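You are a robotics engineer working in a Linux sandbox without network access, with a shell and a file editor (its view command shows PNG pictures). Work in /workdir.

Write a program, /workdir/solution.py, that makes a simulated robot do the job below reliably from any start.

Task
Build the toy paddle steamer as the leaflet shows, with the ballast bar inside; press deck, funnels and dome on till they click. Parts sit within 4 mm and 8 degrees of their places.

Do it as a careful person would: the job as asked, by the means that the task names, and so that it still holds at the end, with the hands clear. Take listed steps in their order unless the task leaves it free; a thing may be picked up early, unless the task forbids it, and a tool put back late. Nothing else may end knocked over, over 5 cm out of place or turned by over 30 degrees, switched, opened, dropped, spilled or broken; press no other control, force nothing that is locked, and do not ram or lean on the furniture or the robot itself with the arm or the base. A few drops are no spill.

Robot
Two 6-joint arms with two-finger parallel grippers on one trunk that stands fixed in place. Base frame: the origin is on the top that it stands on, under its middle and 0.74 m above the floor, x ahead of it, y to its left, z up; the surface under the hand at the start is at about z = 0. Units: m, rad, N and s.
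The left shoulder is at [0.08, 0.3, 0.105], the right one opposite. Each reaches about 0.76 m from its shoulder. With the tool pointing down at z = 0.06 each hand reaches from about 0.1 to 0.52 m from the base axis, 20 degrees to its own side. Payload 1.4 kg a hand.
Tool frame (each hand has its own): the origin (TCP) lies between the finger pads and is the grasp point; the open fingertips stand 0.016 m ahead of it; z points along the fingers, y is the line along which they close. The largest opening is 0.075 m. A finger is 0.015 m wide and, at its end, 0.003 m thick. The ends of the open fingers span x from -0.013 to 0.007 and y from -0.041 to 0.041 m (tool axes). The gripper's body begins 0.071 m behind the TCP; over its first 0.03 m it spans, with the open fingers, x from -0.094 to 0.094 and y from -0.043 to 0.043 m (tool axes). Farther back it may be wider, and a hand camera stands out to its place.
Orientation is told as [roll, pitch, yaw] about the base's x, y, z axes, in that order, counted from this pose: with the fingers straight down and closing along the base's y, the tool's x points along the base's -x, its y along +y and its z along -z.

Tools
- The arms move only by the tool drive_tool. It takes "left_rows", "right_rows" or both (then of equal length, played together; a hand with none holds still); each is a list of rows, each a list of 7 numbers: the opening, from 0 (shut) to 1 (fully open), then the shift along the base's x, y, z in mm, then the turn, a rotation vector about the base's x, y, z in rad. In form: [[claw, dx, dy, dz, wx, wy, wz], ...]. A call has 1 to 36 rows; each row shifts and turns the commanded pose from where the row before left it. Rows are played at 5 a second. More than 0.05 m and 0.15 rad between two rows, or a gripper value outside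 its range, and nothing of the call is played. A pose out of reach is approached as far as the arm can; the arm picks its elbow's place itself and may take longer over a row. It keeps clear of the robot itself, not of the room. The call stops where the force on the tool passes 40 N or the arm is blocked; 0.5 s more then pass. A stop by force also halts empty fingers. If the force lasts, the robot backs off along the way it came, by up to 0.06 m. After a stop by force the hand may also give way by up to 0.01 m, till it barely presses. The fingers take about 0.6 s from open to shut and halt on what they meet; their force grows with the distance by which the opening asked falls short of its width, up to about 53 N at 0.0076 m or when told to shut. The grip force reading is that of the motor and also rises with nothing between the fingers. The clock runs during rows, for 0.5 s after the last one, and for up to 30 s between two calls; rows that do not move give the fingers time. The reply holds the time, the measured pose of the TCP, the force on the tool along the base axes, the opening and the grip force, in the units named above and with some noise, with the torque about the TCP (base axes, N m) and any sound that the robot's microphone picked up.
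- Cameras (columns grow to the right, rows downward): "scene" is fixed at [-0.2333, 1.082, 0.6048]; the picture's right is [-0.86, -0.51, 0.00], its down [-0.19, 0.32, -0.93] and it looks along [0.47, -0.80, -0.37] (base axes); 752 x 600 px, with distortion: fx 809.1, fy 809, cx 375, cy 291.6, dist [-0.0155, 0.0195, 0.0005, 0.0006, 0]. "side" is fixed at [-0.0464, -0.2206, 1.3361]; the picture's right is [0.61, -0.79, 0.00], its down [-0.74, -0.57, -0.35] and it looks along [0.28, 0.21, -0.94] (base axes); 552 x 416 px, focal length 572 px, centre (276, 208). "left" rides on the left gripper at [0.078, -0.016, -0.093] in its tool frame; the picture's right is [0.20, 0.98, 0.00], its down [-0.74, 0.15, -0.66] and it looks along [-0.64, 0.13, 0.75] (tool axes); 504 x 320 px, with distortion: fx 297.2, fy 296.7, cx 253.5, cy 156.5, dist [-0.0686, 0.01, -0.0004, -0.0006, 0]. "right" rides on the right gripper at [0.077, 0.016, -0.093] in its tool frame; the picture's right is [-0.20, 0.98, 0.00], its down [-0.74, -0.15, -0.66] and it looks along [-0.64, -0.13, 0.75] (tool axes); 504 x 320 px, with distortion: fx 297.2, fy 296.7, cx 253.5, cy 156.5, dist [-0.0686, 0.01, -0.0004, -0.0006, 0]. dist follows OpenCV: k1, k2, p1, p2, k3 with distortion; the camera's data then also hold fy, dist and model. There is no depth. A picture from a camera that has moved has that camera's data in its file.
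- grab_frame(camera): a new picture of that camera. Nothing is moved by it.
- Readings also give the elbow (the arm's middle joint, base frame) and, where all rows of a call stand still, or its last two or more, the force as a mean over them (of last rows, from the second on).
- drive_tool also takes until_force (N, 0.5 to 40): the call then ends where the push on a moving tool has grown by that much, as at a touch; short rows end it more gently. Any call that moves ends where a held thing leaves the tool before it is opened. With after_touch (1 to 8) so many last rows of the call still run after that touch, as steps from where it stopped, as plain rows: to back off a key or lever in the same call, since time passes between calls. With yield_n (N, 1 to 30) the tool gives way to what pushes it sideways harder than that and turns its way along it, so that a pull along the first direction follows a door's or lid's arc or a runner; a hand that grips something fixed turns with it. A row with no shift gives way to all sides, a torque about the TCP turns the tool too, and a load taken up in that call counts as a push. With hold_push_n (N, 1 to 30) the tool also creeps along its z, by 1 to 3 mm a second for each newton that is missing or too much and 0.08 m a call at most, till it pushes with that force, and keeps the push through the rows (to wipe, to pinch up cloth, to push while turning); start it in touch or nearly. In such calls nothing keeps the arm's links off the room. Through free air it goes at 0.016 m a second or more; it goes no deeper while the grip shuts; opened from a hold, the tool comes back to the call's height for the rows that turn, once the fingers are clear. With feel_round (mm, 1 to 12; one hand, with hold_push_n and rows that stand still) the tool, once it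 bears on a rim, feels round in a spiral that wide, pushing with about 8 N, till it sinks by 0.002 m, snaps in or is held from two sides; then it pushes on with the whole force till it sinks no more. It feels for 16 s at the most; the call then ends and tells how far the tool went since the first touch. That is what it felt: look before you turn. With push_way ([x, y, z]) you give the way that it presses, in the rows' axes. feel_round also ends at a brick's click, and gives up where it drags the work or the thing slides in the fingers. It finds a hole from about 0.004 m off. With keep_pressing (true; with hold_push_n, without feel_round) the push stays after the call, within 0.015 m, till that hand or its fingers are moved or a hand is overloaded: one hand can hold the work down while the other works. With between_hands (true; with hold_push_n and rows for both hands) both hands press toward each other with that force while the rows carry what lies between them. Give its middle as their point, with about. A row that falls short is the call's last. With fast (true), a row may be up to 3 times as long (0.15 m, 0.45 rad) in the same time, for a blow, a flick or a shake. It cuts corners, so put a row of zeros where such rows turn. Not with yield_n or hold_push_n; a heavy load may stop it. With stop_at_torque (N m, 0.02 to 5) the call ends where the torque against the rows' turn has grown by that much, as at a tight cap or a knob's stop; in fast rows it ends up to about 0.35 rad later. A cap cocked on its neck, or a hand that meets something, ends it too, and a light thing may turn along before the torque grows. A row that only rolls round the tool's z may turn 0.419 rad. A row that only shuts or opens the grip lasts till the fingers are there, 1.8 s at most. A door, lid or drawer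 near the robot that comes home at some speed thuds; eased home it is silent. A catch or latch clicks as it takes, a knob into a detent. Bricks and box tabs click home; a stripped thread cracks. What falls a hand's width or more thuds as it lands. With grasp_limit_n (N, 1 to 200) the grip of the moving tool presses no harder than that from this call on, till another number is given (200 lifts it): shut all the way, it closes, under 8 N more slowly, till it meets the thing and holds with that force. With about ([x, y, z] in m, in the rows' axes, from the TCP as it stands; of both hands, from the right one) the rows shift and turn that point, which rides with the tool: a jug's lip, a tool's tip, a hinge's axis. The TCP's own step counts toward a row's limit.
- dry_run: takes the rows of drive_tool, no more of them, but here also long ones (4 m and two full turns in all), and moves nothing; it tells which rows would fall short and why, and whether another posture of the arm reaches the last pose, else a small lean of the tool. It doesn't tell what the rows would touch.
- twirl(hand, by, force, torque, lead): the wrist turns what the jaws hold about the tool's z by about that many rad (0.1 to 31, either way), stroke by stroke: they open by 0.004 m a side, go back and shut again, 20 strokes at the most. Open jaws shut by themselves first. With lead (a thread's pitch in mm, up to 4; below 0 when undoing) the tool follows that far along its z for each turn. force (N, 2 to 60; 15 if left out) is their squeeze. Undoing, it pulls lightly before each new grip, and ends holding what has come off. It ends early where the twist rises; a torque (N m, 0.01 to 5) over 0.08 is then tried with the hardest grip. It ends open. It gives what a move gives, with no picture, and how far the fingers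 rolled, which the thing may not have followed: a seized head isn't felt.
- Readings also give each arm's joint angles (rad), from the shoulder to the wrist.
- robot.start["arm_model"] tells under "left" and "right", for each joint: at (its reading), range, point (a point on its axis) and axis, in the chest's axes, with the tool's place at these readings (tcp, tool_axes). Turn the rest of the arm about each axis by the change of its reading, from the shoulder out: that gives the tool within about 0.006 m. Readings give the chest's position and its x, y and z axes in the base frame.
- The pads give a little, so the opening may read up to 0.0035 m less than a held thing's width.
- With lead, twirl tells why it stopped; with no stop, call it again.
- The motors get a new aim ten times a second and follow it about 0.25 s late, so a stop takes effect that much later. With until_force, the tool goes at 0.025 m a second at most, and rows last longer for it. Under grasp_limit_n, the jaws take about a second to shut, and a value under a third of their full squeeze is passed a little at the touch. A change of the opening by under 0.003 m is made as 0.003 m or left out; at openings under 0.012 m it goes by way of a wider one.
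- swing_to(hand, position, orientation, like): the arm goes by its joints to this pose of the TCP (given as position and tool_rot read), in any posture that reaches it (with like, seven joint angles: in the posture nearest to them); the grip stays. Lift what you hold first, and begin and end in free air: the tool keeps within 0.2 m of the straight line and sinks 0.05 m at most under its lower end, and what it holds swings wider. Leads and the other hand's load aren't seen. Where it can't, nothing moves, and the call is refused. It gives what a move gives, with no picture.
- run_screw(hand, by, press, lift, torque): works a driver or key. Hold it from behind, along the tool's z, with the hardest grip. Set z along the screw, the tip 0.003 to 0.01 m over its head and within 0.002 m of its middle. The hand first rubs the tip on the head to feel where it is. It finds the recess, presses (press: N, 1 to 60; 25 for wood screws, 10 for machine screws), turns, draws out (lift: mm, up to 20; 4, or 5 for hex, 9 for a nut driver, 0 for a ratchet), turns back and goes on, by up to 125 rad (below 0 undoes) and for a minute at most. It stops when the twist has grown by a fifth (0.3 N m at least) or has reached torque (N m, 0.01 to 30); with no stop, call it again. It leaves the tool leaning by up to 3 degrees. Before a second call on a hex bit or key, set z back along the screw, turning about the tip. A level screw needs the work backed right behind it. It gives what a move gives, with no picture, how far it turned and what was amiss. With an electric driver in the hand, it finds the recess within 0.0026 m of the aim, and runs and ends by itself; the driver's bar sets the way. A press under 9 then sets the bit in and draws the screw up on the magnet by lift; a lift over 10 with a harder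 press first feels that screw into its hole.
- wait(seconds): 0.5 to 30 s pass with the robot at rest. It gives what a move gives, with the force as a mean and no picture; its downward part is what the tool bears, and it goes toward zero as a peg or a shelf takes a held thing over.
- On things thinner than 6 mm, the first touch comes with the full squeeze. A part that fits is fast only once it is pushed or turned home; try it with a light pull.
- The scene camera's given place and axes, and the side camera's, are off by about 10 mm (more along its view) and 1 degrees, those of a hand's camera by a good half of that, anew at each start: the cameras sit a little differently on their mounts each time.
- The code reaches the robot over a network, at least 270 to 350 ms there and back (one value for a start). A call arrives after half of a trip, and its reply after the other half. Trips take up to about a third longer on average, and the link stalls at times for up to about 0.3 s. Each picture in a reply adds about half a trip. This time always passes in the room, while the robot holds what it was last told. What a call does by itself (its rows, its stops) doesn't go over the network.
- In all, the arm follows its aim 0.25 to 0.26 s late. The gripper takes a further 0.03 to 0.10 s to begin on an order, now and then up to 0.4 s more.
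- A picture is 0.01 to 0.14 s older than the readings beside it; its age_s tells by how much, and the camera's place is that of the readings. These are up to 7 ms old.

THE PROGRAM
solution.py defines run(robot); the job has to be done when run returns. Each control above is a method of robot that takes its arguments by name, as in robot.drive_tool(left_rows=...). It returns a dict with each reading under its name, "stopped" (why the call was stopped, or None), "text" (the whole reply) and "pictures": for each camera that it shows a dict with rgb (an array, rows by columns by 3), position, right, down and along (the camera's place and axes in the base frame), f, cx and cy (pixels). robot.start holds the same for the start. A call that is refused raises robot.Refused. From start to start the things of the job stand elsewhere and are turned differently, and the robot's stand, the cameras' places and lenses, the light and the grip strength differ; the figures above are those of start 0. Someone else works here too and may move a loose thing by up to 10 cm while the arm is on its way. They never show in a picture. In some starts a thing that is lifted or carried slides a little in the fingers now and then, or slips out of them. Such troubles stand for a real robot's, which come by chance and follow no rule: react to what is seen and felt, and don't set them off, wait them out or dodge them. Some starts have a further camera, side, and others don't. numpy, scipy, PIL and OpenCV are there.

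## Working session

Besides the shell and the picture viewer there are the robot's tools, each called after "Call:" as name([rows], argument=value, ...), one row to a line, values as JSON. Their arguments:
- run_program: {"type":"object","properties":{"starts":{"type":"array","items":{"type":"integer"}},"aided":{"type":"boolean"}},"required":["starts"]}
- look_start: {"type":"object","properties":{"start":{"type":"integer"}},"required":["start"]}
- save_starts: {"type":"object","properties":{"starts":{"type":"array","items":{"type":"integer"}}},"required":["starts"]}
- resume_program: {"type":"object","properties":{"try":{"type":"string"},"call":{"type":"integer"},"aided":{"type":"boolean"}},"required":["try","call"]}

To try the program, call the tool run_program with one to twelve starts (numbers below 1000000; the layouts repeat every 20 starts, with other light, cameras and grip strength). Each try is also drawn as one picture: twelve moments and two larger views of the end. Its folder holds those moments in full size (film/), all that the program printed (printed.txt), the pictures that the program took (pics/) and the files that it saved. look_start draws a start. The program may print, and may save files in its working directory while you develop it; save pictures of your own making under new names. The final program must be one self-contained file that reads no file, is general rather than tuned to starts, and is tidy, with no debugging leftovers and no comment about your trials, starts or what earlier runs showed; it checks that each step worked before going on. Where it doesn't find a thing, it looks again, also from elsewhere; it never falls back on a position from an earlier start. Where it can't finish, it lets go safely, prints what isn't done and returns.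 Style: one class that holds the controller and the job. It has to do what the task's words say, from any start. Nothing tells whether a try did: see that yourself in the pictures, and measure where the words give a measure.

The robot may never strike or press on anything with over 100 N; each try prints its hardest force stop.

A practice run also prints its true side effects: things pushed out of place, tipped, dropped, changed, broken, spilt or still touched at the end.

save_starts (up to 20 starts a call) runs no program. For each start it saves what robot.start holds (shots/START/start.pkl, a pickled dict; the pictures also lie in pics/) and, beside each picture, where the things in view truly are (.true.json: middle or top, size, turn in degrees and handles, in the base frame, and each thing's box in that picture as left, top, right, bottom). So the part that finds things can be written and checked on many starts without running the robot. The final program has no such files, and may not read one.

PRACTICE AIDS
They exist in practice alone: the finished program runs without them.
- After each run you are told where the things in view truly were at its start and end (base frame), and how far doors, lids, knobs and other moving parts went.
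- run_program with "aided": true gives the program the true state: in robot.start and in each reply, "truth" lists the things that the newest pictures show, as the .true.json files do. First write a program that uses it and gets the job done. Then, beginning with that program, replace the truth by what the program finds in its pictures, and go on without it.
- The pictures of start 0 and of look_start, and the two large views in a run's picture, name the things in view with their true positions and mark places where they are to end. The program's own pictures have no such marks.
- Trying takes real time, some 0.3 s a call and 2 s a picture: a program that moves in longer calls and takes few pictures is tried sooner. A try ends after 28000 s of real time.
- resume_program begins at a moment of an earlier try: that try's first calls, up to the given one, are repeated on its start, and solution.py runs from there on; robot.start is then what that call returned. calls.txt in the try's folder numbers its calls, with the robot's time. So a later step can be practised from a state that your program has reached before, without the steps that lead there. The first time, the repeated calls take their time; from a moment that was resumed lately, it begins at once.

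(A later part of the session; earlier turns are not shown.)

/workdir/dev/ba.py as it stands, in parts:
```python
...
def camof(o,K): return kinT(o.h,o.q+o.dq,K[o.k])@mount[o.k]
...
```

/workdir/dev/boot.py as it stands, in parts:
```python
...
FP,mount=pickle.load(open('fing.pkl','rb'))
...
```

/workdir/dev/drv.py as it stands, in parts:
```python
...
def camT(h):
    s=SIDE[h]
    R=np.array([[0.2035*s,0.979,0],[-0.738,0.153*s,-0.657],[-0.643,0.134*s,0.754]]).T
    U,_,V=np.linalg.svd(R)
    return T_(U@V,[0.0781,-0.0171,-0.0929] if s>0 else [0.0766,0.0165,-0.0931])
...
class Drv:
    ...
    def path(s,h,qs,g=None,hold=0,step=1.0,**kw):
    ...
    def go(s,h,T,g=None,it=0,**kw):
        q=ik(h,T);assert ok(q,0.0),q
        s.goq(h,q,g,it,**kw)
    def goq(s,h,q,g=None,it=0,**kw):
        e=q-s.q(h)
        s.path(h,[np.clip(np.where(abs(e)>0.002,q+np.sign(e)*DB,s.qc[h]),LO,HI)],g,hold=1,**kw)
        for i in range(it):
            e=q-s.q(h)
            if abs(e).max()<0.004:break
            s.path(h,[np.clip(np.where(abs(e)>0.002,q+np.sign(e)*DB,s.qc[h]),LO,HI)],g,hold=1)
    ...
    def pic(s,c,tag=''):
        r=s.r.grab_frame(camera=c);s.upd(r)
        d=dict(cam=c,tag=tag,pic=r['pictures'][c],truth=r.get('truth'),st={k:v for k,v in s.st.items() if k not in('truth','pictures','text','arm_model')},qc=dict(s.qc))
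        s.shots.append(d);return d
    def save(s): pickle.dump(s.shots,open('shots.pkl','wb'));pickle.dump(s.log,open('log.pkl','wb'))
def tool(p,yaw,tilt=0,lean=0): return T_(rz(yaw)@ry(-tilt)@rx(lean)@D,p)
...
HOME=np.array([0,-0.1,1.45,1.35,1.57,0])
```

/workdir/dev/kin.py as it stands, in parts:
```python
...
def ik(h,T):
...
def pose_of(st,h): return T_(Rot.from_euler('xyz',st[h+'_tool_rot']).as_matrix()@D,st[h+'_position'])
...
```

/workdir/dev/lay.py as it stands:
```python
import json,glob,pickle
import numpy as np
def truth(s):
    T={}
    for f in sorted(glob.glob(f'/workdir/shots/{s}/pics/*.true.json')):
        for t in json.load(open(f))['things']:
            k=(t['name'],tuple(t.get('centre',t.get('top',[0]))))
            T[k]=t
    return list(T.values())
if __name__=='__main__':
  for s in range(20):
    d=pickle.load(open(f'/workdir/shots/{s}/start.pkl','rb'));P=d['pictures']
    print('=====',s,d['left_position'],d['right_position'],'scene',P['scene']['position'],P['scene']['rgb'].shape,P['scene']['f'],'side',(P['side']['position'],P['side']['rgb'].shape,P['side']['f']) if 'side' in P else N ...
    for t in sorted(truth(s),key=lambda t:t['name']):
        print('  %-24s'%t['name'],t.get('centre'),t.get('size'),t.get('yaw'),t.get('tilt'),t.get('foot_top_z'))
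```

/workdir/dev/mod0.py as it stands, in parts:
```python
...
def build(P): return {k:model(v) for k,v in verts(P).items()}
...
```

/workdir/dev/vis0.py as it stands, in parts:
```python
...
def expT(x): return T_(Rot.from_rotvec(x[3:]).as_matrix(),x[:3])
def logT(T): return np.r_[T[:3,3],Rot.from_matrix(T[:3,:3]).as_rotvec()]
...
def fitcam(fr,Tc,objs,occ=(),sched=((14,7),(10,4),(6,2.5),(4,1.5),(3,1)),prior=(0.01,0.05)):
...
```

View /workdir/v/a.png

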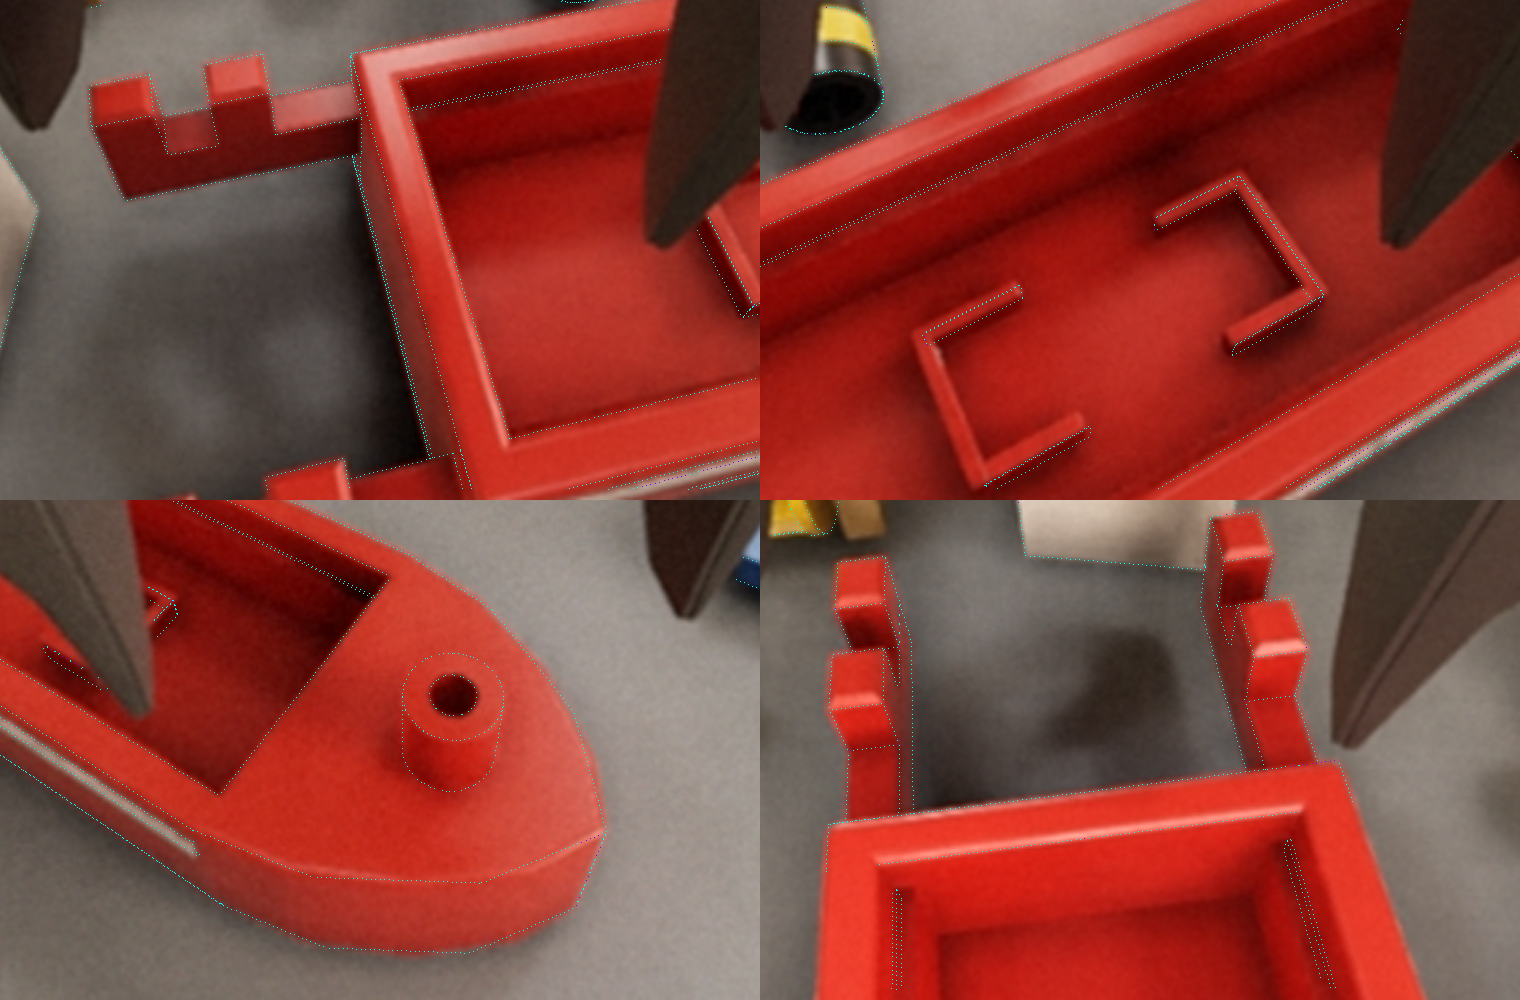

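```bash
cd /workdir/dev; cat > k1.py <<'E'
from ba import *
P,out,objs,K=pickle.load(open('ba.pkl','rb'));M=build({**P0,**P})
S=pickle.load(open('../runs/004_start0/shots.pkl','rb'))
R=[]
for i,o in enumerate(out):
    Tc=camof(o,K);ob=[(M[b.name],b.T) for b in objs if i in b.pics]
    c=[fitcam(o.fr,Tc@expT(np.array([a,b,0,0,0,0])),ob,o.occ,sched=((10,4),(8,3),(6,2.5),(4,1.5),(3,1),(3,.7),(3,.7)),prior=(0.02,0.1)) for a,b in ([(0,0)] if o.sc>0.6 else [(a,b) for a in(-.004,0,.004) for b in (-.004,0,.004)])]
    Tc,sc,H=max(c,key=lambda c:c[1]);print(round(sc,2),end=' ')
    R.append(NS(h=o.h,q=o.q,Tc=Tc,H=H,sc=sc,qc=S[i]['qc'][o.h],st=S[i]['st']))
pickle.dump(R,open('k1.pkl','wb'))
E
python3 k1.py
cat > k2.py <<'E'
from boot import *
from scipy.optimize import least_squares
R=pickle.load(open('k1.pkl','rb'))
def fk2(h,q,l):
    side=SIDE[h]
    R0=rz(-side*q[0]);p=R0@[0.02+l[0],0,0]
    p=p+R0@ry(q[1])@[0,0,0.264+l[1]]
    p=p+R0@ry(q[1]+q[2])@[-0.06,0,0.245+l[2]]
    R=R0@ry(q[1]+q[2]+q[3])
    p=p+R@[0,0,0.0748+l[3]]
    R=R@rx(-side*(q[4]-np.pi/2))@rz(-side*q[5])
    return T_(R,p+R@[0.044,0,0.1655])
SG=dict(off=[.05]*6,tool=[.002]*3+[.005]*3,base=[.01]*3,brot=[.02]*2,gain=[.03]*6,link=[.005]*4,back=[.01]*6,grav=[.05]*3,err=[.5]*6)
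def model_(o,X):
    g=lambda k:X.get(k,np.zeros(len(SG[k])))
    q=o.q;a=np.cumsum(q[1:4]);t3=np.sin(a[2]);t2=np.sin(a[1]-0.24)+0.3*t3;t1=np.sin(a[0])+0.5*t2
    qq=q+g('off')+g('gain')*(q-[0,0.44,1.33,1.37,1.57,0])+g('back')*np.sign(o.qc-q)+np.r_[0,g('grav')*[t1,t2,t3],0,0]+g('err')*(o.qc-q)
    return T_(None,[0.06,0.3*SIDE[o.h],0.105])@expT(np.r_[g('base'),g('brot'),0])@fk2(o.h,qq,g('link'))@expT(g('tool'))@mount[0,o.h]
def unpack(x,ks):
    X={};i=0
    for k in ks:X[k]=x[i:i+len(SG[k])]*SG[k];i+=len(SG[k])
    return X
import sys
for ks in [a.split(',') for a in sys.argv[1:]]:
  for h in SIDE:
    O=[o for o in R if o.h==h and o.sc>0.6];Ls=[np.linalg.cholesky(np.linalg.inv(np.linalg.inv(o.H+np.eye(6))*4+np.diag([.0003**2]*3+[.001**2]*3))).T for o in O]
    def f(x):
        X=unpack(x,ks);return np.concatenate([L@logT(inv(o.Tc)@model_(o,X)) for o,L in zip(O,Ls)]+[x])
    r=least_squares(f,np.zeros(sum(len(SG[k]) for k in ks)),loss='soft_l1');X=unpack(r.x,ks)
    e=np.array([logT(inv(o.Tc@inv(mount[0,h])@T_(None,[0,0,.06]))@model_(o,X)@inv(mount[0,h])@T_(None,[0,0,.06])) for o in O])*1000
    print(h,round(r.cost,1),'rms',e.std(0).round(1),{k:(v*1000).round(1).tolist() for k,v in X.items()})
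E
python3 k2.py off off,tool off,base off,base,brot off,gain off,link off,back off,grav off,base,back off,base,grav off,base,gain off,base,tool
```

```text
0.6 0.69 0.66 0.66 0.58 0.49 0.66 0.63 0.67 0.62 0.66 0.69 0.77 0.76 0.6 0.75 0.7 0.77 0.73 0.8 0.69 0.51 0.72 0.72 0.7 0.65 0.61 0.61 0.68 0.68 0.62 0.6 0.61 0.6 0.6 0.63 0.64 0.67 0.72 0.66 0.65 0.68 0.63 0.55 0.61 0.69 0.73 0.66 0.64 0.56 0.73 0.74 0.76 0.64 0.72 0.76 0.76 0.8 0.7 0.69 0.78 0.67 0.79 0.77 0.64 0.73 0.79 0.72 0.66 0.68 0.66 0.73 0.68 0.63 0.69 left 783.3 rms [2.9 2.9 3.5 5.3 5.3 3.6] {'off': [-9.0, 41.3, -32.4, 46.1, -9.3, -38.3]}
right 307.2 rms [1.7 1.5 1.5 6.  8.6 8.3] {'off': [-9.9, 7.3, 1.5, 8.6, -7.0, 12.4]}
left 738.2 rms [2.9 2.8 3.3 5.6 5.1 3.5] {'off': [-9.3, 40.1, -60.8, 73.6, -9.8, -38.2], 'tool': [1.9, 0.1, 7.3, -1.8, 3.1, 0.3]}
right 274.0 rms [1.5 1.5 1.2 6.1 8.6 8.2] {'off': [-10.6, 3.5, -11.3, 22.6, -6.7, 11.5], 'tool': [1.0, 0.5, 4.2, 1.2, 3.5, -0.0]}
left 281.0 rms [1.  0.9 0.8 5.5 5.6 3.8] {'off': [-5.2, -4.0, -5.7, 66.8, -9.4, -34.5], 'base': [12.2, -2.0, -6.5]}
right 181.5 rms [1.  0.7 1.  7.  8.5 8.3] {'off': [-3.1, -1.7, -7.6, 30.3, -8.6, 18.3], 'base': [4.2, -1.2, -5.3]}
left 220.6 rms [0.8 0.8 0.7 2.6 3.1 3.6] {'off': [-7.2, 16.9, -5.7, 66.2, -13.9, -36.1], 'base': [12.0, -1.8, -7.0], 'brot': [-2.2, -22.3]}
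right 147.5 rms [0.8 0.7 0.7 5.5 6.3 8.2] {'off': [-5.6, 14.9, -7.6, 27.7, -15.6, 16.1], 'base': [3.7, -1.5, -5.2], 'brot': [2.1, -16.6]}
left 529.1 rms [1.3 1.5 1.2 6.9 7.7 8.2] {'off': [-0.0, 32.3, -30.9, 46.4, -7.6, -37.9], 'gain': [-28.4, -31.9, -0.5, 11.8, 10.4, 1.8]}
right 248.3 rms [1.1 1.3 0.9 6.3 8.6 8.7] {'off': [-6.0, 6.8, 2.8, 9.1, -8.0, 10.7], 'gain': [-9.5, -10.4, -1.8, 8.8, 7.0, 0.2]}
left 583.8 rms [2.8 2.9 0.9 5.4 5.5 3.7] {'off': [-8.3, -1.7, 7.6, 50.9, -9.2, -37.4], 'link': [13.3, -1.8, -1.2, 1.1]}
right 267.1 rms [1.5 1.5 0.9 6.5 9.1 8.3] {'off': [-9.9, -5.8, 17.0, 8.9, -6.7, 12.3], 'link': [9.0, -0.8, -5.0, 1.3]}
left 623.3 rms [2.4 2.7 2.8 6.6 4.8 1.9] {'off': [-8.0, 42.7, -33.8, 47.8, -8.2, -39.1], 'back': [-4.2, -6.5, -0.6, 1.0, 3.7, 2.5]}
right 256.5 rms [1.5 1.4 1.3 5.9 8.7 7.9] {'off': [-10.4, 7.1, 1.8, 8.7, -7.4, 12.9], 'back': [-3.2, -2.0, -0.1, 0.0, -0.6, 2.7]}
left 658.3 rms [3.  2.9 1.3 6.9 7.1 4.1] {'off': [-9.5, 60.5, -141.0, 48.8, -8.5, -38.5], 'grav': [-27.0, 105.6, -30.8]}
right 271.5 rms [1.6 1.4 1.  6.1 8.9 8.3] {'off': [-9.7, 14.1, -59.0, 9.9, -6.9, 12.6], 'grav': [-7.6, 58.5, -14.4]}
left 185.7 rms [0.6 0.6 0.6 5.3 5.3 1.9] {'off': [-1.4, -1.1, -7.5, 65.8, -8.1, -32.0], 'base': [11.7, -1.2, -6.2], 'back': [-3.1, -2.1, -1.1, -1.3, 1.0, 2.2]}
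right 125.6 rms [0.8 0.4 0.9 6.5 8.4 7.8] {'off': [-4.3, -2.3, -8.1, 30.7, -8.5, 18.8], 'base': [3.9, -1.0, -5.6], 'back': [-2.4, -1.4, -1.0, -1.0, 0.4, 2.7]}
left 263.5 rms [0.9 0.7 0.7 5.5 5.7 3.8] {'off': [-3.9, -13.8, -23.5, 64.1, -9.4, -33.4], 'base': [13.5, -2.1, -5.9], 'grav': [7.3, 24.7, 4.6]}
right 172.2 rms [1.  0.6 1.  6.6 8.4 8.4] {'off': [-4.1, -5.3, -14.9, 26.5, -8.8, 17.5], 'base': [4.4, -0.7, -4.6], 'grav': [2.4, 11.7, 8.4]}
left 264.7 rms [0.9 0.8 0.7 5.4 5.6 3.7] {'off': [-2.9, -7.4, 0.1, 64.0, -9.2, -32.8], 'base': [13.0, -1.8, -6.4], 'gain': [-2.3, 0.5, -4.4, -10.0, 6.8, 0.3]}
right 173.4 rms [0.9 0.6 1.  7.3 8.4 8.3] {'off': [-3.2, -2.6, -4.8, 27.5, -9.0, 17.9], 'base': [4.4, -1.2, -5.1], 'gain': [-0.6, -0.8, -2.3, -6.8, 9.6, 0.7]}
left 240.2 rms [0.7 0.9 0.7 5.5 5.6 3.8] {'off': [-3.2, -2.3, -4.9, 64.3, -10.5, -31.7], 'base': [12.7, -1.5, -3.7], 'tool': [1.1, 0.4, 2.0, -3.2, 0.4, 0.1]}
right 157.9 rms [0.8 0.7 1.  6.8 8.3 8.3] {'off': [-4.2, -1.8, -7.5, 29.7, -9.0, 17.2], 'base': [4.3, -1.0, -3.5], 'tool': [0.8, 0.4, 1.6, 2.4, 0.7, 0.1]}
```

```bash
cd /workdir/dev; python3 k2.py off,base,brot,back off,base,brot,back,tool off,base,brot,back,tool,grav off,base,brot,back,tool,grav,link,gain off,base,brot,err,tool
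cat > t4.py <<'E'
from boot import *
S=pickle.load(open('../runs/004_start0/shots.pkl','rb'))
for s in S[::5]:
    h=s['cam'];p=s['pic'];U,_,V=np.linalg.svd(np.c_[p['right'],p['down'],p['along']]);Tc=T_(U@V,p['position'])
    q=ik(h,pose_of(s['st'],h));print(h,logT(inv(pose_of(s['st'],h)@camT(h))@Tc)*1000,(s['qc'][h]-q)*1000,p.get('age_s'))
print(p.keys(),p['position'],p['right'])
E
python3 t4.py
```

```text
left 109.6 rms [0.5 0.5 0.4 2.6 2.5 1.4] {'off': [-3.7, 22.1, -6.7, 63.5, -13.6, -34.8], 'base': [11.3, -1.0, -6.4], 'brot': [-1.8, -24.2], 'back': [-3.5, -2.3, -0.9, -1.1, -0.2, 2.6]}
right 85.7 rms [0.6 0.3 0.5 4.9 6.2 7.7] {'off': [-6.9, 17.1, -8.8, 27.7, -16.0, 16.6], 'base': [3.2, -1.5, -5.5], 'brot': [2.4, -18.6], 'back': [-2.8, -1.4, -0.6, -0.8, -0.8, 2.4]}
left 81.4 rms [0.5 0.5 0.4 2.4 2.3 1.4] {'off': [-3.5, 21.9, -5.7, 61.3, -14.9, -33.9], 'base': [11.4, -0.8, -5.8], 'brot': [-1.7, -23.5], 'back': [-3.4, -1.8, -0.3, -0.9, -0.5, 2.6], 'tool': [0.4, 0.2, 0.1, -3.1, 1.2, 0.2]}
right 68.3 rms [0.6 0.3 0.5 5.  6.2 7.8] {'off': [-6.7, 14.3, -8.0, 26.5, -17.1, 16.7], 'base': [3.5, -1.6, -5.3], 'brot': [0.6, -15.7], 'back': [-2.7, -1.2, -0.6, -0.6, -0.4, 2.1], 'tool': [0.5, 0.0, -0.4, 2.7, -0.1, 0.2]}
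left 74.5 rms [0.5 0.4 0.3 2.4 2.3 1.4] {'off': [-3.6, 15.4, -12.7, 62.6, -15.1, -34.0], 'base': [11.9, -1.0, -6.1], 'brot': [-1.4, -22.9], 'back': [-3.3, -1.9, -0.3, -1.3, -0.7, 2.6], 'tool': [0.4, 0.2, 0.1, -3.2, 1.7, 0.2], 'grav': [4.4, 8.7, -5.4]}
right 56.6 rms [0.5 0.2 0.4 4.5 6.2 7.7] {'off': [-8.1, 3.2, 10.5, 27.0, -19.7, 15.5], 'base': [4.2, -1.0, -5.3], 'brot': [-2.4, -16.2], 'back': [-2.7, -1.7, -0.2, -0.6, -0.9, 2.0], 'tool': [0.4, 0.1, -0.0, 2.5, 0.5, 0.1], 'grav': [7.2, -14.8, 5.1]}
left 67.3 rms [0.4 0.4 0.3 2.  2.2 1.4] {'off': [-4.1, 18.6, -8.6, 54.5, -15.5, -34.1], 'base': [12.3, -1.0, -3.1], 'brot': [-1.1, -23.5], 'back': [-3.3, -2.1, -0.6, -1.5, -0.3, 2.6], 'tool': [0.3, 0.2, 1.6, -3.1, 1.0, 0.2], 'grav': [10.2, 5.5, 5.8], 'link': [0.7, -3.7, -1.4, -4.7], 'gain': [1.0, 5.6, 13.4, 18.5, -10.4, -0.0]}
right 51.6 rms [0.5 0.3 0.4 4.4 6.1 7.7] {'off': [-7.9, 8.1, 9.7, 19.2, -21.1, 16.3], 'base': [4.6, -1.2, -3.2], 'brot': [-3.5, -16.8], 'back': [-2.6, -1.6, -0.0, -0.9, -0.9, 2.3], 'tool': [0.4, 0.1, 0.4, 2.8, 0.8, 0.1], 'grav': [7.5, -12.3, 0.9], 'link': [-0.3, -2.2, -0.4, -2.7], 'gain': [0.5, 2.3, 5.2, 5.7, -0.5, -0.5]}
left 96.0 rms [0.5 0.5 0.4 2.4 2.3 1.8] {'off': [-3.5, 22.0, -5.8, 61.6, -15.2, -33.9], 'base': [11.5, -0.7, -5.3], 'brot': [-1.6, -23.8], 'err': [-398.5, -100.6, -23.0, -60.0, -30.8, 137.9], 'tool': [0.5, 0.2, 0.7, -3.5, 1.4, 0.2]}
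right 66.1 rms [0.6 0.3 0.4 5.1 6.  7.8] {'off': [-8.2, 15.1, -9.2, 26.7, -17.6, 16.8], 'base': [3.2, -1.7, -5.7], 'brot': [0.4, -16.4], 'err': [-420.7, -74.7, -55.4, -58.7, -10.7, 124.1], 'tool': [0.4, 0.1, -0.6, 2.4, 0.3, 0.1]}
left [ 0.25  0.14 -0.29  0.37 -1.6   0.56] [  6.9   12.19   7.47  -8.24   4.55 -14.72] 0.048
left [0.24 0.09 0.07 0.43 0.39 1.77] [ -0.61  11.64   9.77 -12.65  14.84 -21.71] 0.029
left [ 0.2   0.24 -0.06  0.23 -1.6  -0.62] [ -8.03  11.71  11.38  17.93 -13.9  -15.83] 0.041
left [-0.39 -0.17 -0.08  0.07 -2.17 -0.45] [  7.58   6.12  14.72  15.17  -0.55 -13.41] 0.026
left [ 0.1  -0.01 -0.19  1.16 -0.6   0.69] [  6.08   6.74  12.44 -17.17  15.63 -14.47] 0.043
left [ 0.34  0.05 -0.34  0.26  0.43  0.83] [  6.48   6.18  12.6  -16.74  18.5  -14.  ] 0.037
left [ 0.14 -0.07 -0.23  1.16 -2.32 -1.81] [  8.37  21.17   1.1   15.73  19.02 -14.76] 0.04
left [-0.58 -0.03 -0.2   0.27 -0.27 -1.38] [  8.98  11.83  -5.11  23.19   3.76 -14.27] 0.026
right [ 0.13 -0.19 -0.17  0.32  0.65 -1.24] [ 0.13  3.78 11.82 13.42 17.04 15.81] 0.034
right [-0.17 -0.18 -0.19  0.48  0.07 -0.28] [-12.76   1.85  22.03 -17.88  -0.17  10.49] 0.043
right [-0.01 -0.06 -0.15  1.03  0.19 -0.82] [ -9.    14.53  20.09   3.4  -13.8   10.81] 0.057
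right [-0.02 -0.19 -0.46  0.6   0.28 -0.66] [ -9.69  20.31  -0.31   2.05 -11.77  12.88] 0.034
right [ 0.   -0.2   0.22  0.61 -0.06 -0.46] [-12.42  11.67   2.6   -8.25  -1.25   9.84] 0.051
right [ 0.64 -0.19  0.06  0.5  -2.22  0.49] [ -9.55   1.77   8.33  -2.75 -14.39   9.95] 0.047
right [-0.06 -0.07 -0.03  0.95 -0.26 -0.35] [ -5.95   6.64  10.06  13.92 -13.82  12.29] 0.024
dict_keys(['position', 'right', 'down', 'along', 'f', 'cx', 'cy', 'fy', 'dist', 'model', 'age_s', 'rgb']) [ 0.16 -0.08  0.16] [ 0.86  0.51 -0.03]
```

```bash
cd /workdir; cat > solution.py <<'E'
import sys
sys.path.insert(0,'/workdir/dev')
from drv import *
def run(robot):
    d=Drv(robot);h='right'
    def show(tag):
        s=d.st;print(tag,s['t'],s[h+'_position'],s[h+'_tool_rot'],'F',s[h+'_force'],s[h+'_moment'],'dq',((d.qc[h]-d.q(h))*1000).round(0),s['stopped'])
    try:
        r=robot.dry_run(right_rows=[[1,0,0,0,0,0,0]]);print(r)
        r=robot.dry_run(right_rows=[[1,600,0,0,0,0,0]]);print(r)
        d.goq(h,HOME,g=0)
        for p,yaw,tl in (([0.33,-0.2,0.04],0.3,0),([0.33,-0.2,0.04],1.8,0),([0.36,-0.17,0.04],0.3,0.5)):
            d.go(h,tool(p,yaw,tl),it=1);show('above');d.pic(h,'above')
            off=d.qc[h]-d.q(h)
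            for z in (0.032,0.029,0.026,0.023,0.020,0.017,0.012,0.007,0.002,-0.004,-0.01,-0.016):
                q=ik(h,tool([p[0],p[1],z],yaw,tl))
                d.path(h,[q],hold=3);show(z)
                if d.st['stopped']:print(d.st['text']);break
                if abs(d.st[h+'_force'][2])>28:break
            d.pic(h,'touch')
            d.path(h,[ik(h,tool([p[0],p[1],0.08],yaw,tl))],hold=3);show('up')
        print(d.st['text'])
        d.go(h,tool([0.33,-0.2,0.05],0.3,0));show('above')
        d.st=robot.drive_tool(right_rows=[[0,0,0,-4,0,0,0]]*12,until_force=10);show('until');print(d.st['text'])
        d.st=robot.drive_tool(right_rows=[[0,0,0,0,0,0,0]]*3);show('still')
        d.st=robot.drive_tool(right_rows=[[0,0,0,0,0,0,0]]*15,hold_push_n=20);show('push');print(d.st['text'])
        d.st=robot.drive_tool(right_rows=[[0,0,0,0,0,0,0]]*3);show('still')
        d.st=robot.drive_tool(right_rows=[[0,0,0,20,0,0,0]]*3);show('up60')
        d.st=robot.drive_tool(right_rows=[[0,0,0,-8,0,0,0]]*20);show('ram');print(d.st['text'])
        d.st=robot.drive_tool(right_rows=[[0,0,0,20,0,0,0]]*3);show('up60')
        d.st=robot.swing_to(hand=h,position=[0.33,-0.2,0.1],orientation=[0,0,0.3]);d.qc[h]=ik(h,tool([0.33,-0.2,0.1],0.3,0));show('swing');print(d.st['text'])
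        for i in range(2):
            d.path(h,[d.qc[h]+0.06],hold=2);show('+');d.path(h,[d.qc[h]-0.06],hold=2);show('-')
    finally: d.save()
E
```

```text
(no output)
```

Call:
run_program(starts=[0], aided=true)

```text
start 0: the program ran to its end; ended at 109 s after 67 calls; force stops 1, the hardest at 52 N; side effects: none; picture: runs/006_start0/film.png
truly, at the start (base frame, m): ballast bar middle [0.252, 0.201, 0.017], turned -133.0 degrees; paddle wheel middle [0.27, 0.279, 0.036], turned -90.0 degrees; toy cabin middle [0.376, 0.301, 0.023], turned -105.0 degrees; cabin roof middle [0.465, -0.12, 0.03], turned -90.0 degrees; toy wheelhouse middle [0.195, -0.141, 0.024], turned 127.0 degrees; toy lifebuoy middle [0.218, -0.215, 0.014], turned -42.0 degrees; toy barrel middle [0.424, -0.235, 0.022], turned 51.0 degrees; toy mast middle [0.275, -0.11, 0.049], turned -90.0 degrees; toy deck middle [0.465, 0.315, 0.04], turned -90.0 degrees; toy funnel middle [0.456, 0.179, 0.02], turned 143.0 degrees; toy funnel middle [0.433, 0.114, 0.02], turned 11.0 degrees; wheelhouse dome middle [0.513, -0.241, 0.018], turned 46.0 degrees; grey work board middle [0.365, 0.08, 0.02], turned -90.0 degrees; toy hull middle [0.345, 0.081, 0.037], turned -90.0 degrees; paddle steamer leaflet middle [0.615, 0.093, 0.133], turned -90.0 degrees; yellow t-shirt middle [0.324, 0.614, 0.032], its own corners (two of the hem, then the upper outer ends) [[0.235, 0.606, 0.002], [0.309, 0.619, 0.001], [0.368, 0.516, 0.001], [0.265, 0.69, 0.001]], the middle of its top edge [0.411, 0.591, 0.002], 22% lying open
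truly, at the end (base frame, m): ballast bar middle [0.252, 0.201, 0.017], turned -133.0 degrees; paddle wheel middle [0.27, 0.279, 0.036], turned -90.0 degrees; toy cabin middle [0.376, 0.301, 0.023], turned -105.0 degrees; cabin roof middle [0.465, -0.12, 0.03], turned -90.0 degrees; toy wheelhouse middle [0.195, -0.141, 0.024], turned 127.0 degrees; toy lifebuoy middle [0.218, -0.215, 0.014], turned -42.0 degrees; toy barrel middle [0.424, -0.235, 0.022], turned 51.0 degrees; toy mast middle [0.275, -0.11, 0.049], turned -90.0 degrees; toy deck middle [0.465, 0.315, 0.04], turned -90.0 degrees; toy funnel middle [0.456, 0.182, 0.02], turned 97.0 degrees; toy funnel middle [0.434, 0.117, 0.02], turned 80.0 degrees; wheelhouse dome middle [0.513, -0.241, 0.018], turned 46.0 degrees; grey work board middle [0.365, 0.08, 0.02], turned -90.0 degrees; toy hull middle [0.345, 0.081, 0.037], turned -90.0 degrees; paddle steamer leaflet middle [0.615, 0.093, 0.133], turned -90.0 degrees; yellow t-shirt middle [0.324, 0.614, 0.032], its own corners (two of the hem, then the upper outer ends) [[0.235, 0.606, 0.002], [0.309, 0.619, 0.001], [0.368, 0.516, 0.001], [0.265, 0.69, 0.001]], the middle of its top edge [0.411, 0.591, 0.002], 22% lying open
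eft_grasp_force: 0.1
left_joint angles: [0.012, 0.442, 0.0, 1.337, 1.372, 1.553, 0.019]
left_elbow: [0.1932, 0.2981, 0.3439]
right_position: [0.3299, -0.198, 0.0245]
right_tool_rot: [0.009, -0.002, 0.302]
right_force: [-0.6, -0.5, 3.2]
right_moment: [-0.07, -0.02, 0.01]
right_width: 0.0
right_grasp_force: 0.1
right_joint angles: [0.349, 0.297, 0.0, 1.89, 0.951, 1.562, 0.047]
right_elbow: [0.1509, -0.267, 0.357]
right joints allow a turn about the tool's z of: [2.094, -2.094]
chest position: [-0.0001, 0.0, 0.1051]
chest axes: [[1.0, 0.0, 0.0], [0.0, 1.0, 0.0], [0.0, 0.0, 1.0]]
stops so far: 1, the hardest at 52 N
stopped in row 14 (right hand): the force on the tool passed its limit at 52 N (the readings are from after the stop); the commanded pose is now the measured one
up60 101.1 [0.329, -0.1991, 0.0675] [0.007, 0.023, 0.302] F [-0.3, 0.4, -2.9] [0.0, -0.08, -0.02] dq [ -7.  22.  54. -75.  -8. -12.] None
swing 102.2 [0.3298, -0.1984, 0.0889] [0.007, 0.018, 0.303] F [0.3, 0.7, -2.4] [0.08, -0.09, 0.01] dq [ -1. -22. -20.  24.   8.   2.] None
t: 102.2
left_position: [0.3989, 0.292, 0.112]
left_tool_rot: [-0.017, 0.009, 0.006]
left_force: [0.4, 0.1, -0.4]
left_moment: [-0.05, -0.01, -0.02]
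left_width: 0.0749
left_grasp_force: 0.1
left_joint angles: [0.012, 0.442, 0.0, 1.337, 1.372, 1.553, 0.019]
left_elbow: [0.1932, 0.2981, 0.3439]
right_position: [0.3298, -0.1984, 0.0889]
right_tool_rot: [0.007, 0.018, 0.303]
right_force: [0.3, 0.7, -2.4]
right_moment: [0.08, -0.09, 0.01]
right_width: 0.0
right_grasp_force: 0.1
right_joint angles: [0.349, 0.253, 0.0, 1.688, 1.218, 1.564, 0.045]
right_elbow: [0.1411, -0.2711, 0.361]
chest position: [-0.0001, 0.0, 0.1051]
chest axes: [[1.0, 0.0, 0.0], [0.0, 1.0, 0.0], [0.0, 0.0, 1.0]]
stops so far: 1, the hardest at 52 N
!! {'stops so far': '1, the hardest at 52 N'}
+ 103.8 [0.3032, -0.1997, 0.0809] [-0.059, 0.134, 0.307] F [0.8, -1.1, 2.4] [0.08, -0.01, 0.05] dq [ 4. 16.  6. 19. 14. 11.] None
!! {'stops so far': '1, the hardest at 52 N'}
- 105.5 [0.3243, -0.2026, 0.0932] [-0.019, 0.046, 0.291] F [-0.6, 0.9, -3.3] [-0.11, 0.02, -0.05] dq [ -5. -23.  -8. -16. -16. -14.] None
!! {'stops so far': '1, the hardest at 52 N'}
+ 107.1 [0.3028, -0.1999, 0.0823] [-0.056, 0.136, 0.314] F [0.0, -1.1, 2.0] [0.09, 0.0, 0.06] dq [ 4. 17.  9. 13. 16. 19.] None
!! {'stops so far': '1, the hardest at 52 N'}
- 108.7 [0.3231, -0.2024, 0.0922] [-0.018, 0.049, 0.292] F [0.1, 0.8, -3.8] [-0.11, 0.01, -0.08] dq [ -7. -22. -14. -15. -15. -15.] None
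```

```bash
cd /workdir; grep -v -E '^(left_|right_|chest|t:|right joints|!!)' runs/006_start0/printed.txt | cut -c1-700
```

```text
{'stopped': None, 'text': 'every row is in reach', 'every row is in reach': '', 'truth': [{'name': 'ballast bar', 'centre': [0.252, 0.201, 0.017], 'size': [0.06, 0.02, 0.016], 'yaw': -133.0, 'tilt': 0, 'foot_top_z': [0.009, 0.025]}, {'name': 'paddle wheel', 'centre': [0.27, 0.279, 0.036], 'size': [0.048, 0.08, 0.048], 'yaw': -90.0, 'tilt': 11, 'foot_top_z': [0.008, 0.064]}, {'name': 'toy cabin', 'centre': [0.376, 0.301, 0.023], 'size': [0.104, 0.046, 0.028], 'yaw': -105.0, 'tilt': 0, 'foot_top_z': [0.009, 0.037]}, {'name': 'cabin roof', 'centre': [0.465, -0.12, 0.03], 'size': [0.11, 0.052, 0.021], 'yaw': -90.0, 'tilt': 0, 'foot_top_z': [0.019, 0.04]}, {'name': 'toy wheelhouse', 'centre': [0.
{'stopped': None, 'text': 'right hand would fall short: row 1 (row 1: joint 4 at its end (1 is at the shoulder); short by 0.557 m and 0.0 rad; no clear posture reaches the last pose from here)', 'right hand would fall short': 'row 1 (row 1: joint 4 at its end (1 is at the shoulder); short by 0.557 m and 0.0 rad; no clear posture reaches the last pose from here)', 'truth': [{'name': 'ballast bar', 'centre': [0.252, 0.201, 0.017], 'size': [0.06, 0.02, 0.016], 'yaw': -133.0, 'tilt': 0, 'foot_top_z': [0.009, 0.025]}, {'name': 'paddle wheel', 'centre': [0.27, 0.279, 0.036], 'size': [0.048, 0.08, 0.048], 'yaw': -90.0, 'tilt': 11, 'foot_top_z': [0.008, 0.064]}, {'name': 'toy cabin', 'centre': [0.37
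above 5.9 [0.3273, -0.2021, 0.0403] [-0.002, 0.007, 0.297] F [-0.5, -0.4, -3.7] [0.09, -0.02, 0.1] dq [ -4. -19. -23.  11.  14.  14.] None
0.032 8.0 [0.3307, -0.1995, 0.0374] [0.002, -0.01, 0.299] F [1.8, 0.4, 1.7] [-0.01, 0.04, 0.03] dq [  0.  13.   7. -10.   2.  -1.] None
0.029 9.6 [0.3318, -0.1991, 0.036] [0.002, -0.016, 0.298] F [0.7, 0.1, 2.3] [-0.03, 0.06, -0.01] dq [  0.  17.  11. -11.   1.  -2.] None
0.026 11.3 [0.3322, -0.1991, 0.0342] [0.002, -0.021, 0.298] F [-0.7, 0.6, 2.5] [-0.03, 0.04, 0.02] dq [  0.  22.  10. -11.   1.  -2.] None
0.023 12.9 [0.3326, -0.1983, 0.0309] [0.002, -0.021, 0.3] F [-0.7, -0.1, 3.1] [-0.01, 0.08, 0.01] dq [ -2.  19.  12. -10.   1.  -2.] None
0.02 14.6 [0.3326, -0.1985, 0.028] [0.002, -0.021, 0.3] F [0.8, 0.6, 3.2] [0.0, 0.03, 0.01] dq [ -1.  20.  11. -10.   1.  -1.] None
0.017 16.2 [0.3332, -0.1985, 0.0247] [0.002, -0.021, 0.3] F [0.3, 0.1, 3.4] [-0.02, 0.08, 0.0] dq [ -0.  18.  13. -10.   1.  -0.] None
0.012 17.8 [0.3334, -0.1986, 0.0244] [0.002, -0.021, 0.298] F [1.1, 1.4, 5.9] [-0.09, 0.1, 0.03] dq [  0.  25.  24. -28.   1.  -2.] None
0.007 19.4 [0.3333, -0.1985, 0.024] [0.002, -0.021, 0.298] F [2.2, 1.4, 10.5] [-0.12, 0.11, 0.0] dq [ -0.  32.  34. -45.   1.  -2.] None
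0.002 21.1 [0.3332, -0.1981, 0.0238] [0.002, -0.021, 0.3] F [3.0, 0.0, 15.9] [0.03, 0.16, 0.01] dq [ -2.  40.  44. -63.   1.  -2.] None
-0.004 22.7 [0.333, -0.198, 0.0236] [0.002, -0.023, 0.3] F [3.7, 1.0, 19.6] [-0.04, 0.21, 0.02] dq [ -2.  53.  53. -83.   1.  -2.] None
-0.01 24.3 [0.3329, -0.1982, 0.0232] [0.004, -0.03, 0.3] F [3.6, 0.9, 23.1] [0.0, 0.25, -0.02] dq [ -1.  70.  56. -96.   3.  -1.] None
-0.016 26.0 [0.3324, -0.1984, 0.0227] [0.003, -0.026, 0.3] F [2.8, 0.5, 24.2] [-0.01, 0.28, 0.0] dq [  -1.   79.   67. -120.    2.   -1.] None
up 28.5 [0.3273, -0.2009, 0.0713] [0.0, 0.023, 0.3] F [-0.8, 0.3, -3.1] [0.04, -0.07, -0.02] dq [  0. -17. -18.  12.   1.   0.] None
above 33.0 [0.3275, -0.2017, 0.0374] [0.014, 0.001, 1.796] F [-5.0, -2.2, -1.3] [0.02, -0.05, -0.09] dq [ -4.  20. -21.  13.   3. -15.] None
0.032 35.2 [0.3319, -0.1987, 0.0371] [-0.007, -0.005, 1.796] F [1.1, 1.4, 3.1] [-0.05, 0.05, 0.01] dq [  1.   6.  16. -13.   3.  -3.] None
0.029 36.8 [0.3328, -0.198, 0.0357] [-0.014, -0.007, 1.796] F [1.0, 0.4, 2.4] [-0.07, 0.03, 0.02] dq [  0.  10.  18. -13.   3.  -4.] None
0.026 38.5 [0.3323, -0.1984, 0.0329] [-0.016, -0.007, 1.796] F [-0.7, -0.5, 2.6] [-0.05, 0.07, 0.02] dq [  0.  15.  13. -11.   2.  -4.] None
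0.023 40.1 [0.3327, -0.1979, 0.0302] [-0.018, -0.007, 1.796] F [0.7, 0.1, 3.1] [-0.03, 0.1, 0.02] dq [ -1.  15.  14. -10.   2.  -5.] None
0.02 41.7 [0.3325, -0.1981, 0.0279] [-0.018, -0.007, 1.796] F [0.0, -0.5, 2.6] [0.01, 0.06, 0.0] dq [ -0.  18.  14. -13.   2.  -4.] None
0.017 43.3 [0.3324, -0.198, 0.0261] [-0.018, -0.007, 1.796] F [-0.2, 1.4, 6.5] [-0.02, 0.1, 0.0] dq [ -1.  20.  17. -17.   2.  -5.] None
0.012 45.0 [0.3324, -0.1979, 0.0258] [-0.018, -0.007, 1.796] F [1.8, 1.9, 9.3] [0.03, 0.11, 0.01] dq [ -1.  28.  28. -36.   2.  -5.] None
0.007 46.6 [0.3326, -0.1981, 0.0256] [-0.018, -0.007, 1.796] F [1.2, 2.4, 13.2] [-0.02, 0.17, 0.04] dq [ -0.  36.  39. -56.   2.  -4.] None
0.002 48.2 [0.3325, -0.1982, 0.0253] [-0.021, 0.0, 1.799] F [1.3, 2.3, 16.3] [-0.02, 0.18, 0.01] dq [ -4.  46.  46. -72.  -6.  -5.] None
-0.004 49.9 [0.3324, -0.1981, 0.025] [-0.024, 0.004, 1.8] F [-0.6, 3.1, 19.4] [-0.03, 0.16, -0.03] dq [ -7.  59.  56. -93. -10.  -7.] None
-0.01 51.5 [0.3323, -0.198, 0.0246] [-0.028, 0.004, 1.8] F [-1.8, 2.4, 24.2] [0.01, 0.26, 0.0] dq [  -9.   74.   63. -111.  -12.   -8.] None
-0.016 53.1 [0.3307, -0.1987, 0.0229] [-0.028, 0.007, 1.8] F [-3.7, 2.1, 27.7] [0.02, 0.28, 0.06] dq [ -11.   89.   63. -127.  -15.  -10.] None
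up 55.6 [0.3273, -0.2012, 0.0734] [0.014, 0.019, 1.801] F [-0.4, 0.8, -3.8] [-0.04, -0.1, 0.04] dq [ -9. -11. -18.  10. -14.  -8.] None
above 60.3 [0.3602, -0.1695, 0.0413] [-0.004, -0.503, 0.304] F [5.3, 3.5, 0.5] [-0.01, 0.1, 0.07] dq [-10. -22.  18. -18.  12.  15.] None
0.032 62.4 [0.361, -0.1679, 0.0382] [-0.001, -0.511, 0.305] F [0.7, -0.1, 2.7] [-0.04, 0.08, 0.06] dq [ -6.  12.  11. -12.  -3.  -0.] None
0.029 64.1 [0.3609, -0.1683, 0.0361] [0.0, -0.515, 0.306] F [0.5, 0.4, 3.0] [-0.02, 0.07, 0.04] dq [ -4.  18.   8. -11.  -1.   2.] None
0.026 65.7 [0.3624, -0.1675, 0.0335] [0.0, -0.517, 0.305] F [0.0, 0.2, 3.3] [0.0, 0.04, 0.07] dq [ -5.  14.  13. -10.  -2.   1.] None
0.023 67.3 [0.3618, -0.1677, 0.0302] [0.0, -0.515, 0.306] F [0.0, 0.6, 2.6] [-0.02, 0.07, 0.03] dq [ -5.  14.  12. -11.  -1.   2.] None
0.02 69.0 [0.3617, -0.1671, 0.0286] [0.0, -0.515, 0.307] F [0.7, 0.0, 3.7] [-0.01, 0.12, 0.06] dq [ -7.  17.  16. -18.  -2.   1.] None
0.017 70.6 [0.3624, -0.1674, 0.0284] [0.0, -0.518, 0.305] F [-1.8, -0.3, 6.6] [-0.01, 0.11, 0.01] dq [ -5.  23.  21. -26.  -2.   1.] None
0.012 72.2 [0.3624, -0.1669, 0.0282] [0.0, -0.52, 0.307] F [-0.4, -0.7, 9.3] [-0.01, 0.19, 0.04] dq [ -7.  33.  31. -45.  -2.   1.] None
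0.007 73.8 [0.3631, -0.1663, 0.0279] [0.002, -0.527, 0.306] F [-2.6, -1.1, 15.9] [-0.04, 0.18, 0.01] dq [ -7.  45.  38. -56.  -2.   1.] None
0.002 75.5 [0.3676, -0.1647, 0.0278] [0.005, -0.55, 0.303] F [-5.2, -1.8, 16.5] [-0.05, 0.22, 0.03] dq [ -6.  54.  42. -46.  -2.   0.] None
-0.004 77.1 [0.3716, -0.163, 0.0274] [0.009, -0.572, 0.302] F [-5.9, -2.6, 17.1] [-0.02, 0.21, 0.06] dq [ -5.  67.  46. -40.  -0.   2.] None
-0.01 78.8 [0.3773, -0.16, 0.0274] [0.012, -0.601, 0.298] F [-7.1, -2.7, 20.0] [-0.05, 0.21, 0.04] dq [ -8.  76.  51. -26.  -4.  -1.] None
-0.016 80.4 [0.3835, -0.1573, 0.0256] [0.018, -0.628, 0.295] F [-7.5, -3.0, 22.2] [-0.04, 0.2, 0.06] dq [-6. 80. 55. -6. -2. -1.] None
up 83.0 [0.3578, -0.169, 0.0742] [-0.004, -0.494, 0.309] F [-0.9, -1.3, -1.9] [0.04, -0.06, 0.07] dq [ -7.  -4. -18.  16.  -2.   1.] None
above 84.8 [0.3284, -0.2008, 0.0474] [0.0, 0.012, 0.299] F [-6.5, -1.2, -2.3] [-0.08, -0.1, -0.08] dq [ -6.  18. -20.  15. -15. -14.] None
until 88.0 [0.3319, -0.1989, 0.0252] [0.002, 0.012, 0.3] F [-1.9, -0.4, 0.5] [-0.03, -0.1, -0.01] dq [ -7. -24. -58.  95. -13. -14.] stopped in row 12 (right hand): the force on the tool changed by as much as was asked; the commanded pose now lies on the row's line, as far along as the tool got
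stopped in row 12 (right hand): the force on the tool changed by as much as was asked; the commanded pose now lies on the row's line, as far along as the tool got
still 89.4 [0.3317, -0.1991, 0.0252] [0.003, 0.014, 0.302] F [-0.3, 0.4, 1.8] [-0.08, -0.05, -0.04] dq [ -6. -25. -57.  93. -12. -11.] None
push 93.2 [0.3325, -0.1984, 0.0232] [0.004, 0.001, 0.302] F [2.6, 1.5, 21.7] [-0.04, -0.06, -0.01] dq [ -7. -19. -71. 114. -12. -12.] None
still 94.7 [0.3325, -0.1984, 0.0232] [0.004, 0.001, 0.302] F [2.3, 1.3, 21.7] [-0.04, -0.06, -0.06] dq [ -7. -19. -71. 114. -12. -12.] None
up60 96.1 [0.3284, -0.2004, 0.0397] [0.001, 0.035, 0.302] F [-0.1, 0.1, -2.5] [-0.03, -0.1, -0.07] dq [ -6. -13. -16.  19. -13. -11.] None
ram 99.7 [0.3299, -0.198, 0.0245] [0.009, -0.002, 0.302] F [-0.6, -0.5, 3.2] [-0.07, -0.02, 0.01] dq [ -9.  -6. -82. 115.  -7. -14.] stopped in row 14 (right hand): the force on the tool passed its limit at 52 N (the readings are from after the stop); the commanded pose is now the measured one
stops so far: 1, the hardest at 52 N
stopped in row 14 (right hand): the force on the tool passed its limit at 52 N (the readings are from after the stop); the commanded pose is now the measured one
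up60 101.1 [0.329, -0.1991, 0.0675] [0.007, 0.023, 0.302] F [-0.3, 0.4, -2.9] [0.0, -0.08, -0.02] dq [ -7.  22.  54. -75.  -8. -12.] None
swing 102.2 [0.3298, -0.1984, 0.0889] [0.007, 0.018, 0.303] F [0.3, 0.7, -2.4] [0.08, -0.09, 0.01] dq [ -1. -22. -20.  24.   8.   2.] None
stops so far: 1, the hardest at 52 N
+ 103.8 [0.3032, -0.1997, 0.0809] [-0.059, 0.134, 0.307] F [0.8, -1.1, 2.4] [0.08, -0.01, 0.05] dq [ 4. 16.  6. 19. 14. 11.] None
- 105.5 [0.3243, -0.2026, 0.0932] [-0.019, 0.046, 0.291] F [-0.6, 0.9, -3.3] [-0.11, 0.02, -0.05] dq [ -5. -23.  -8. -16. -16. -14.] None
+ 107.1 [0.3028, -0.1999, 0.0823] [-0.056, 0.136, 0.314] F [0.0, -1.1, 2.0] [0.09, 0.0, 0.06] dq [ 4. 17.  9. 13. 16. 19.] None
- 108.7 [0.3231, -0.2024, 0.0922] [-0.018, 0.049, 0.292] F [0.1, 0.8, -3.8] [-0.11, 0.01, -0.08] dq [ -7. -22. -14. -15. -15. -15.] None
```

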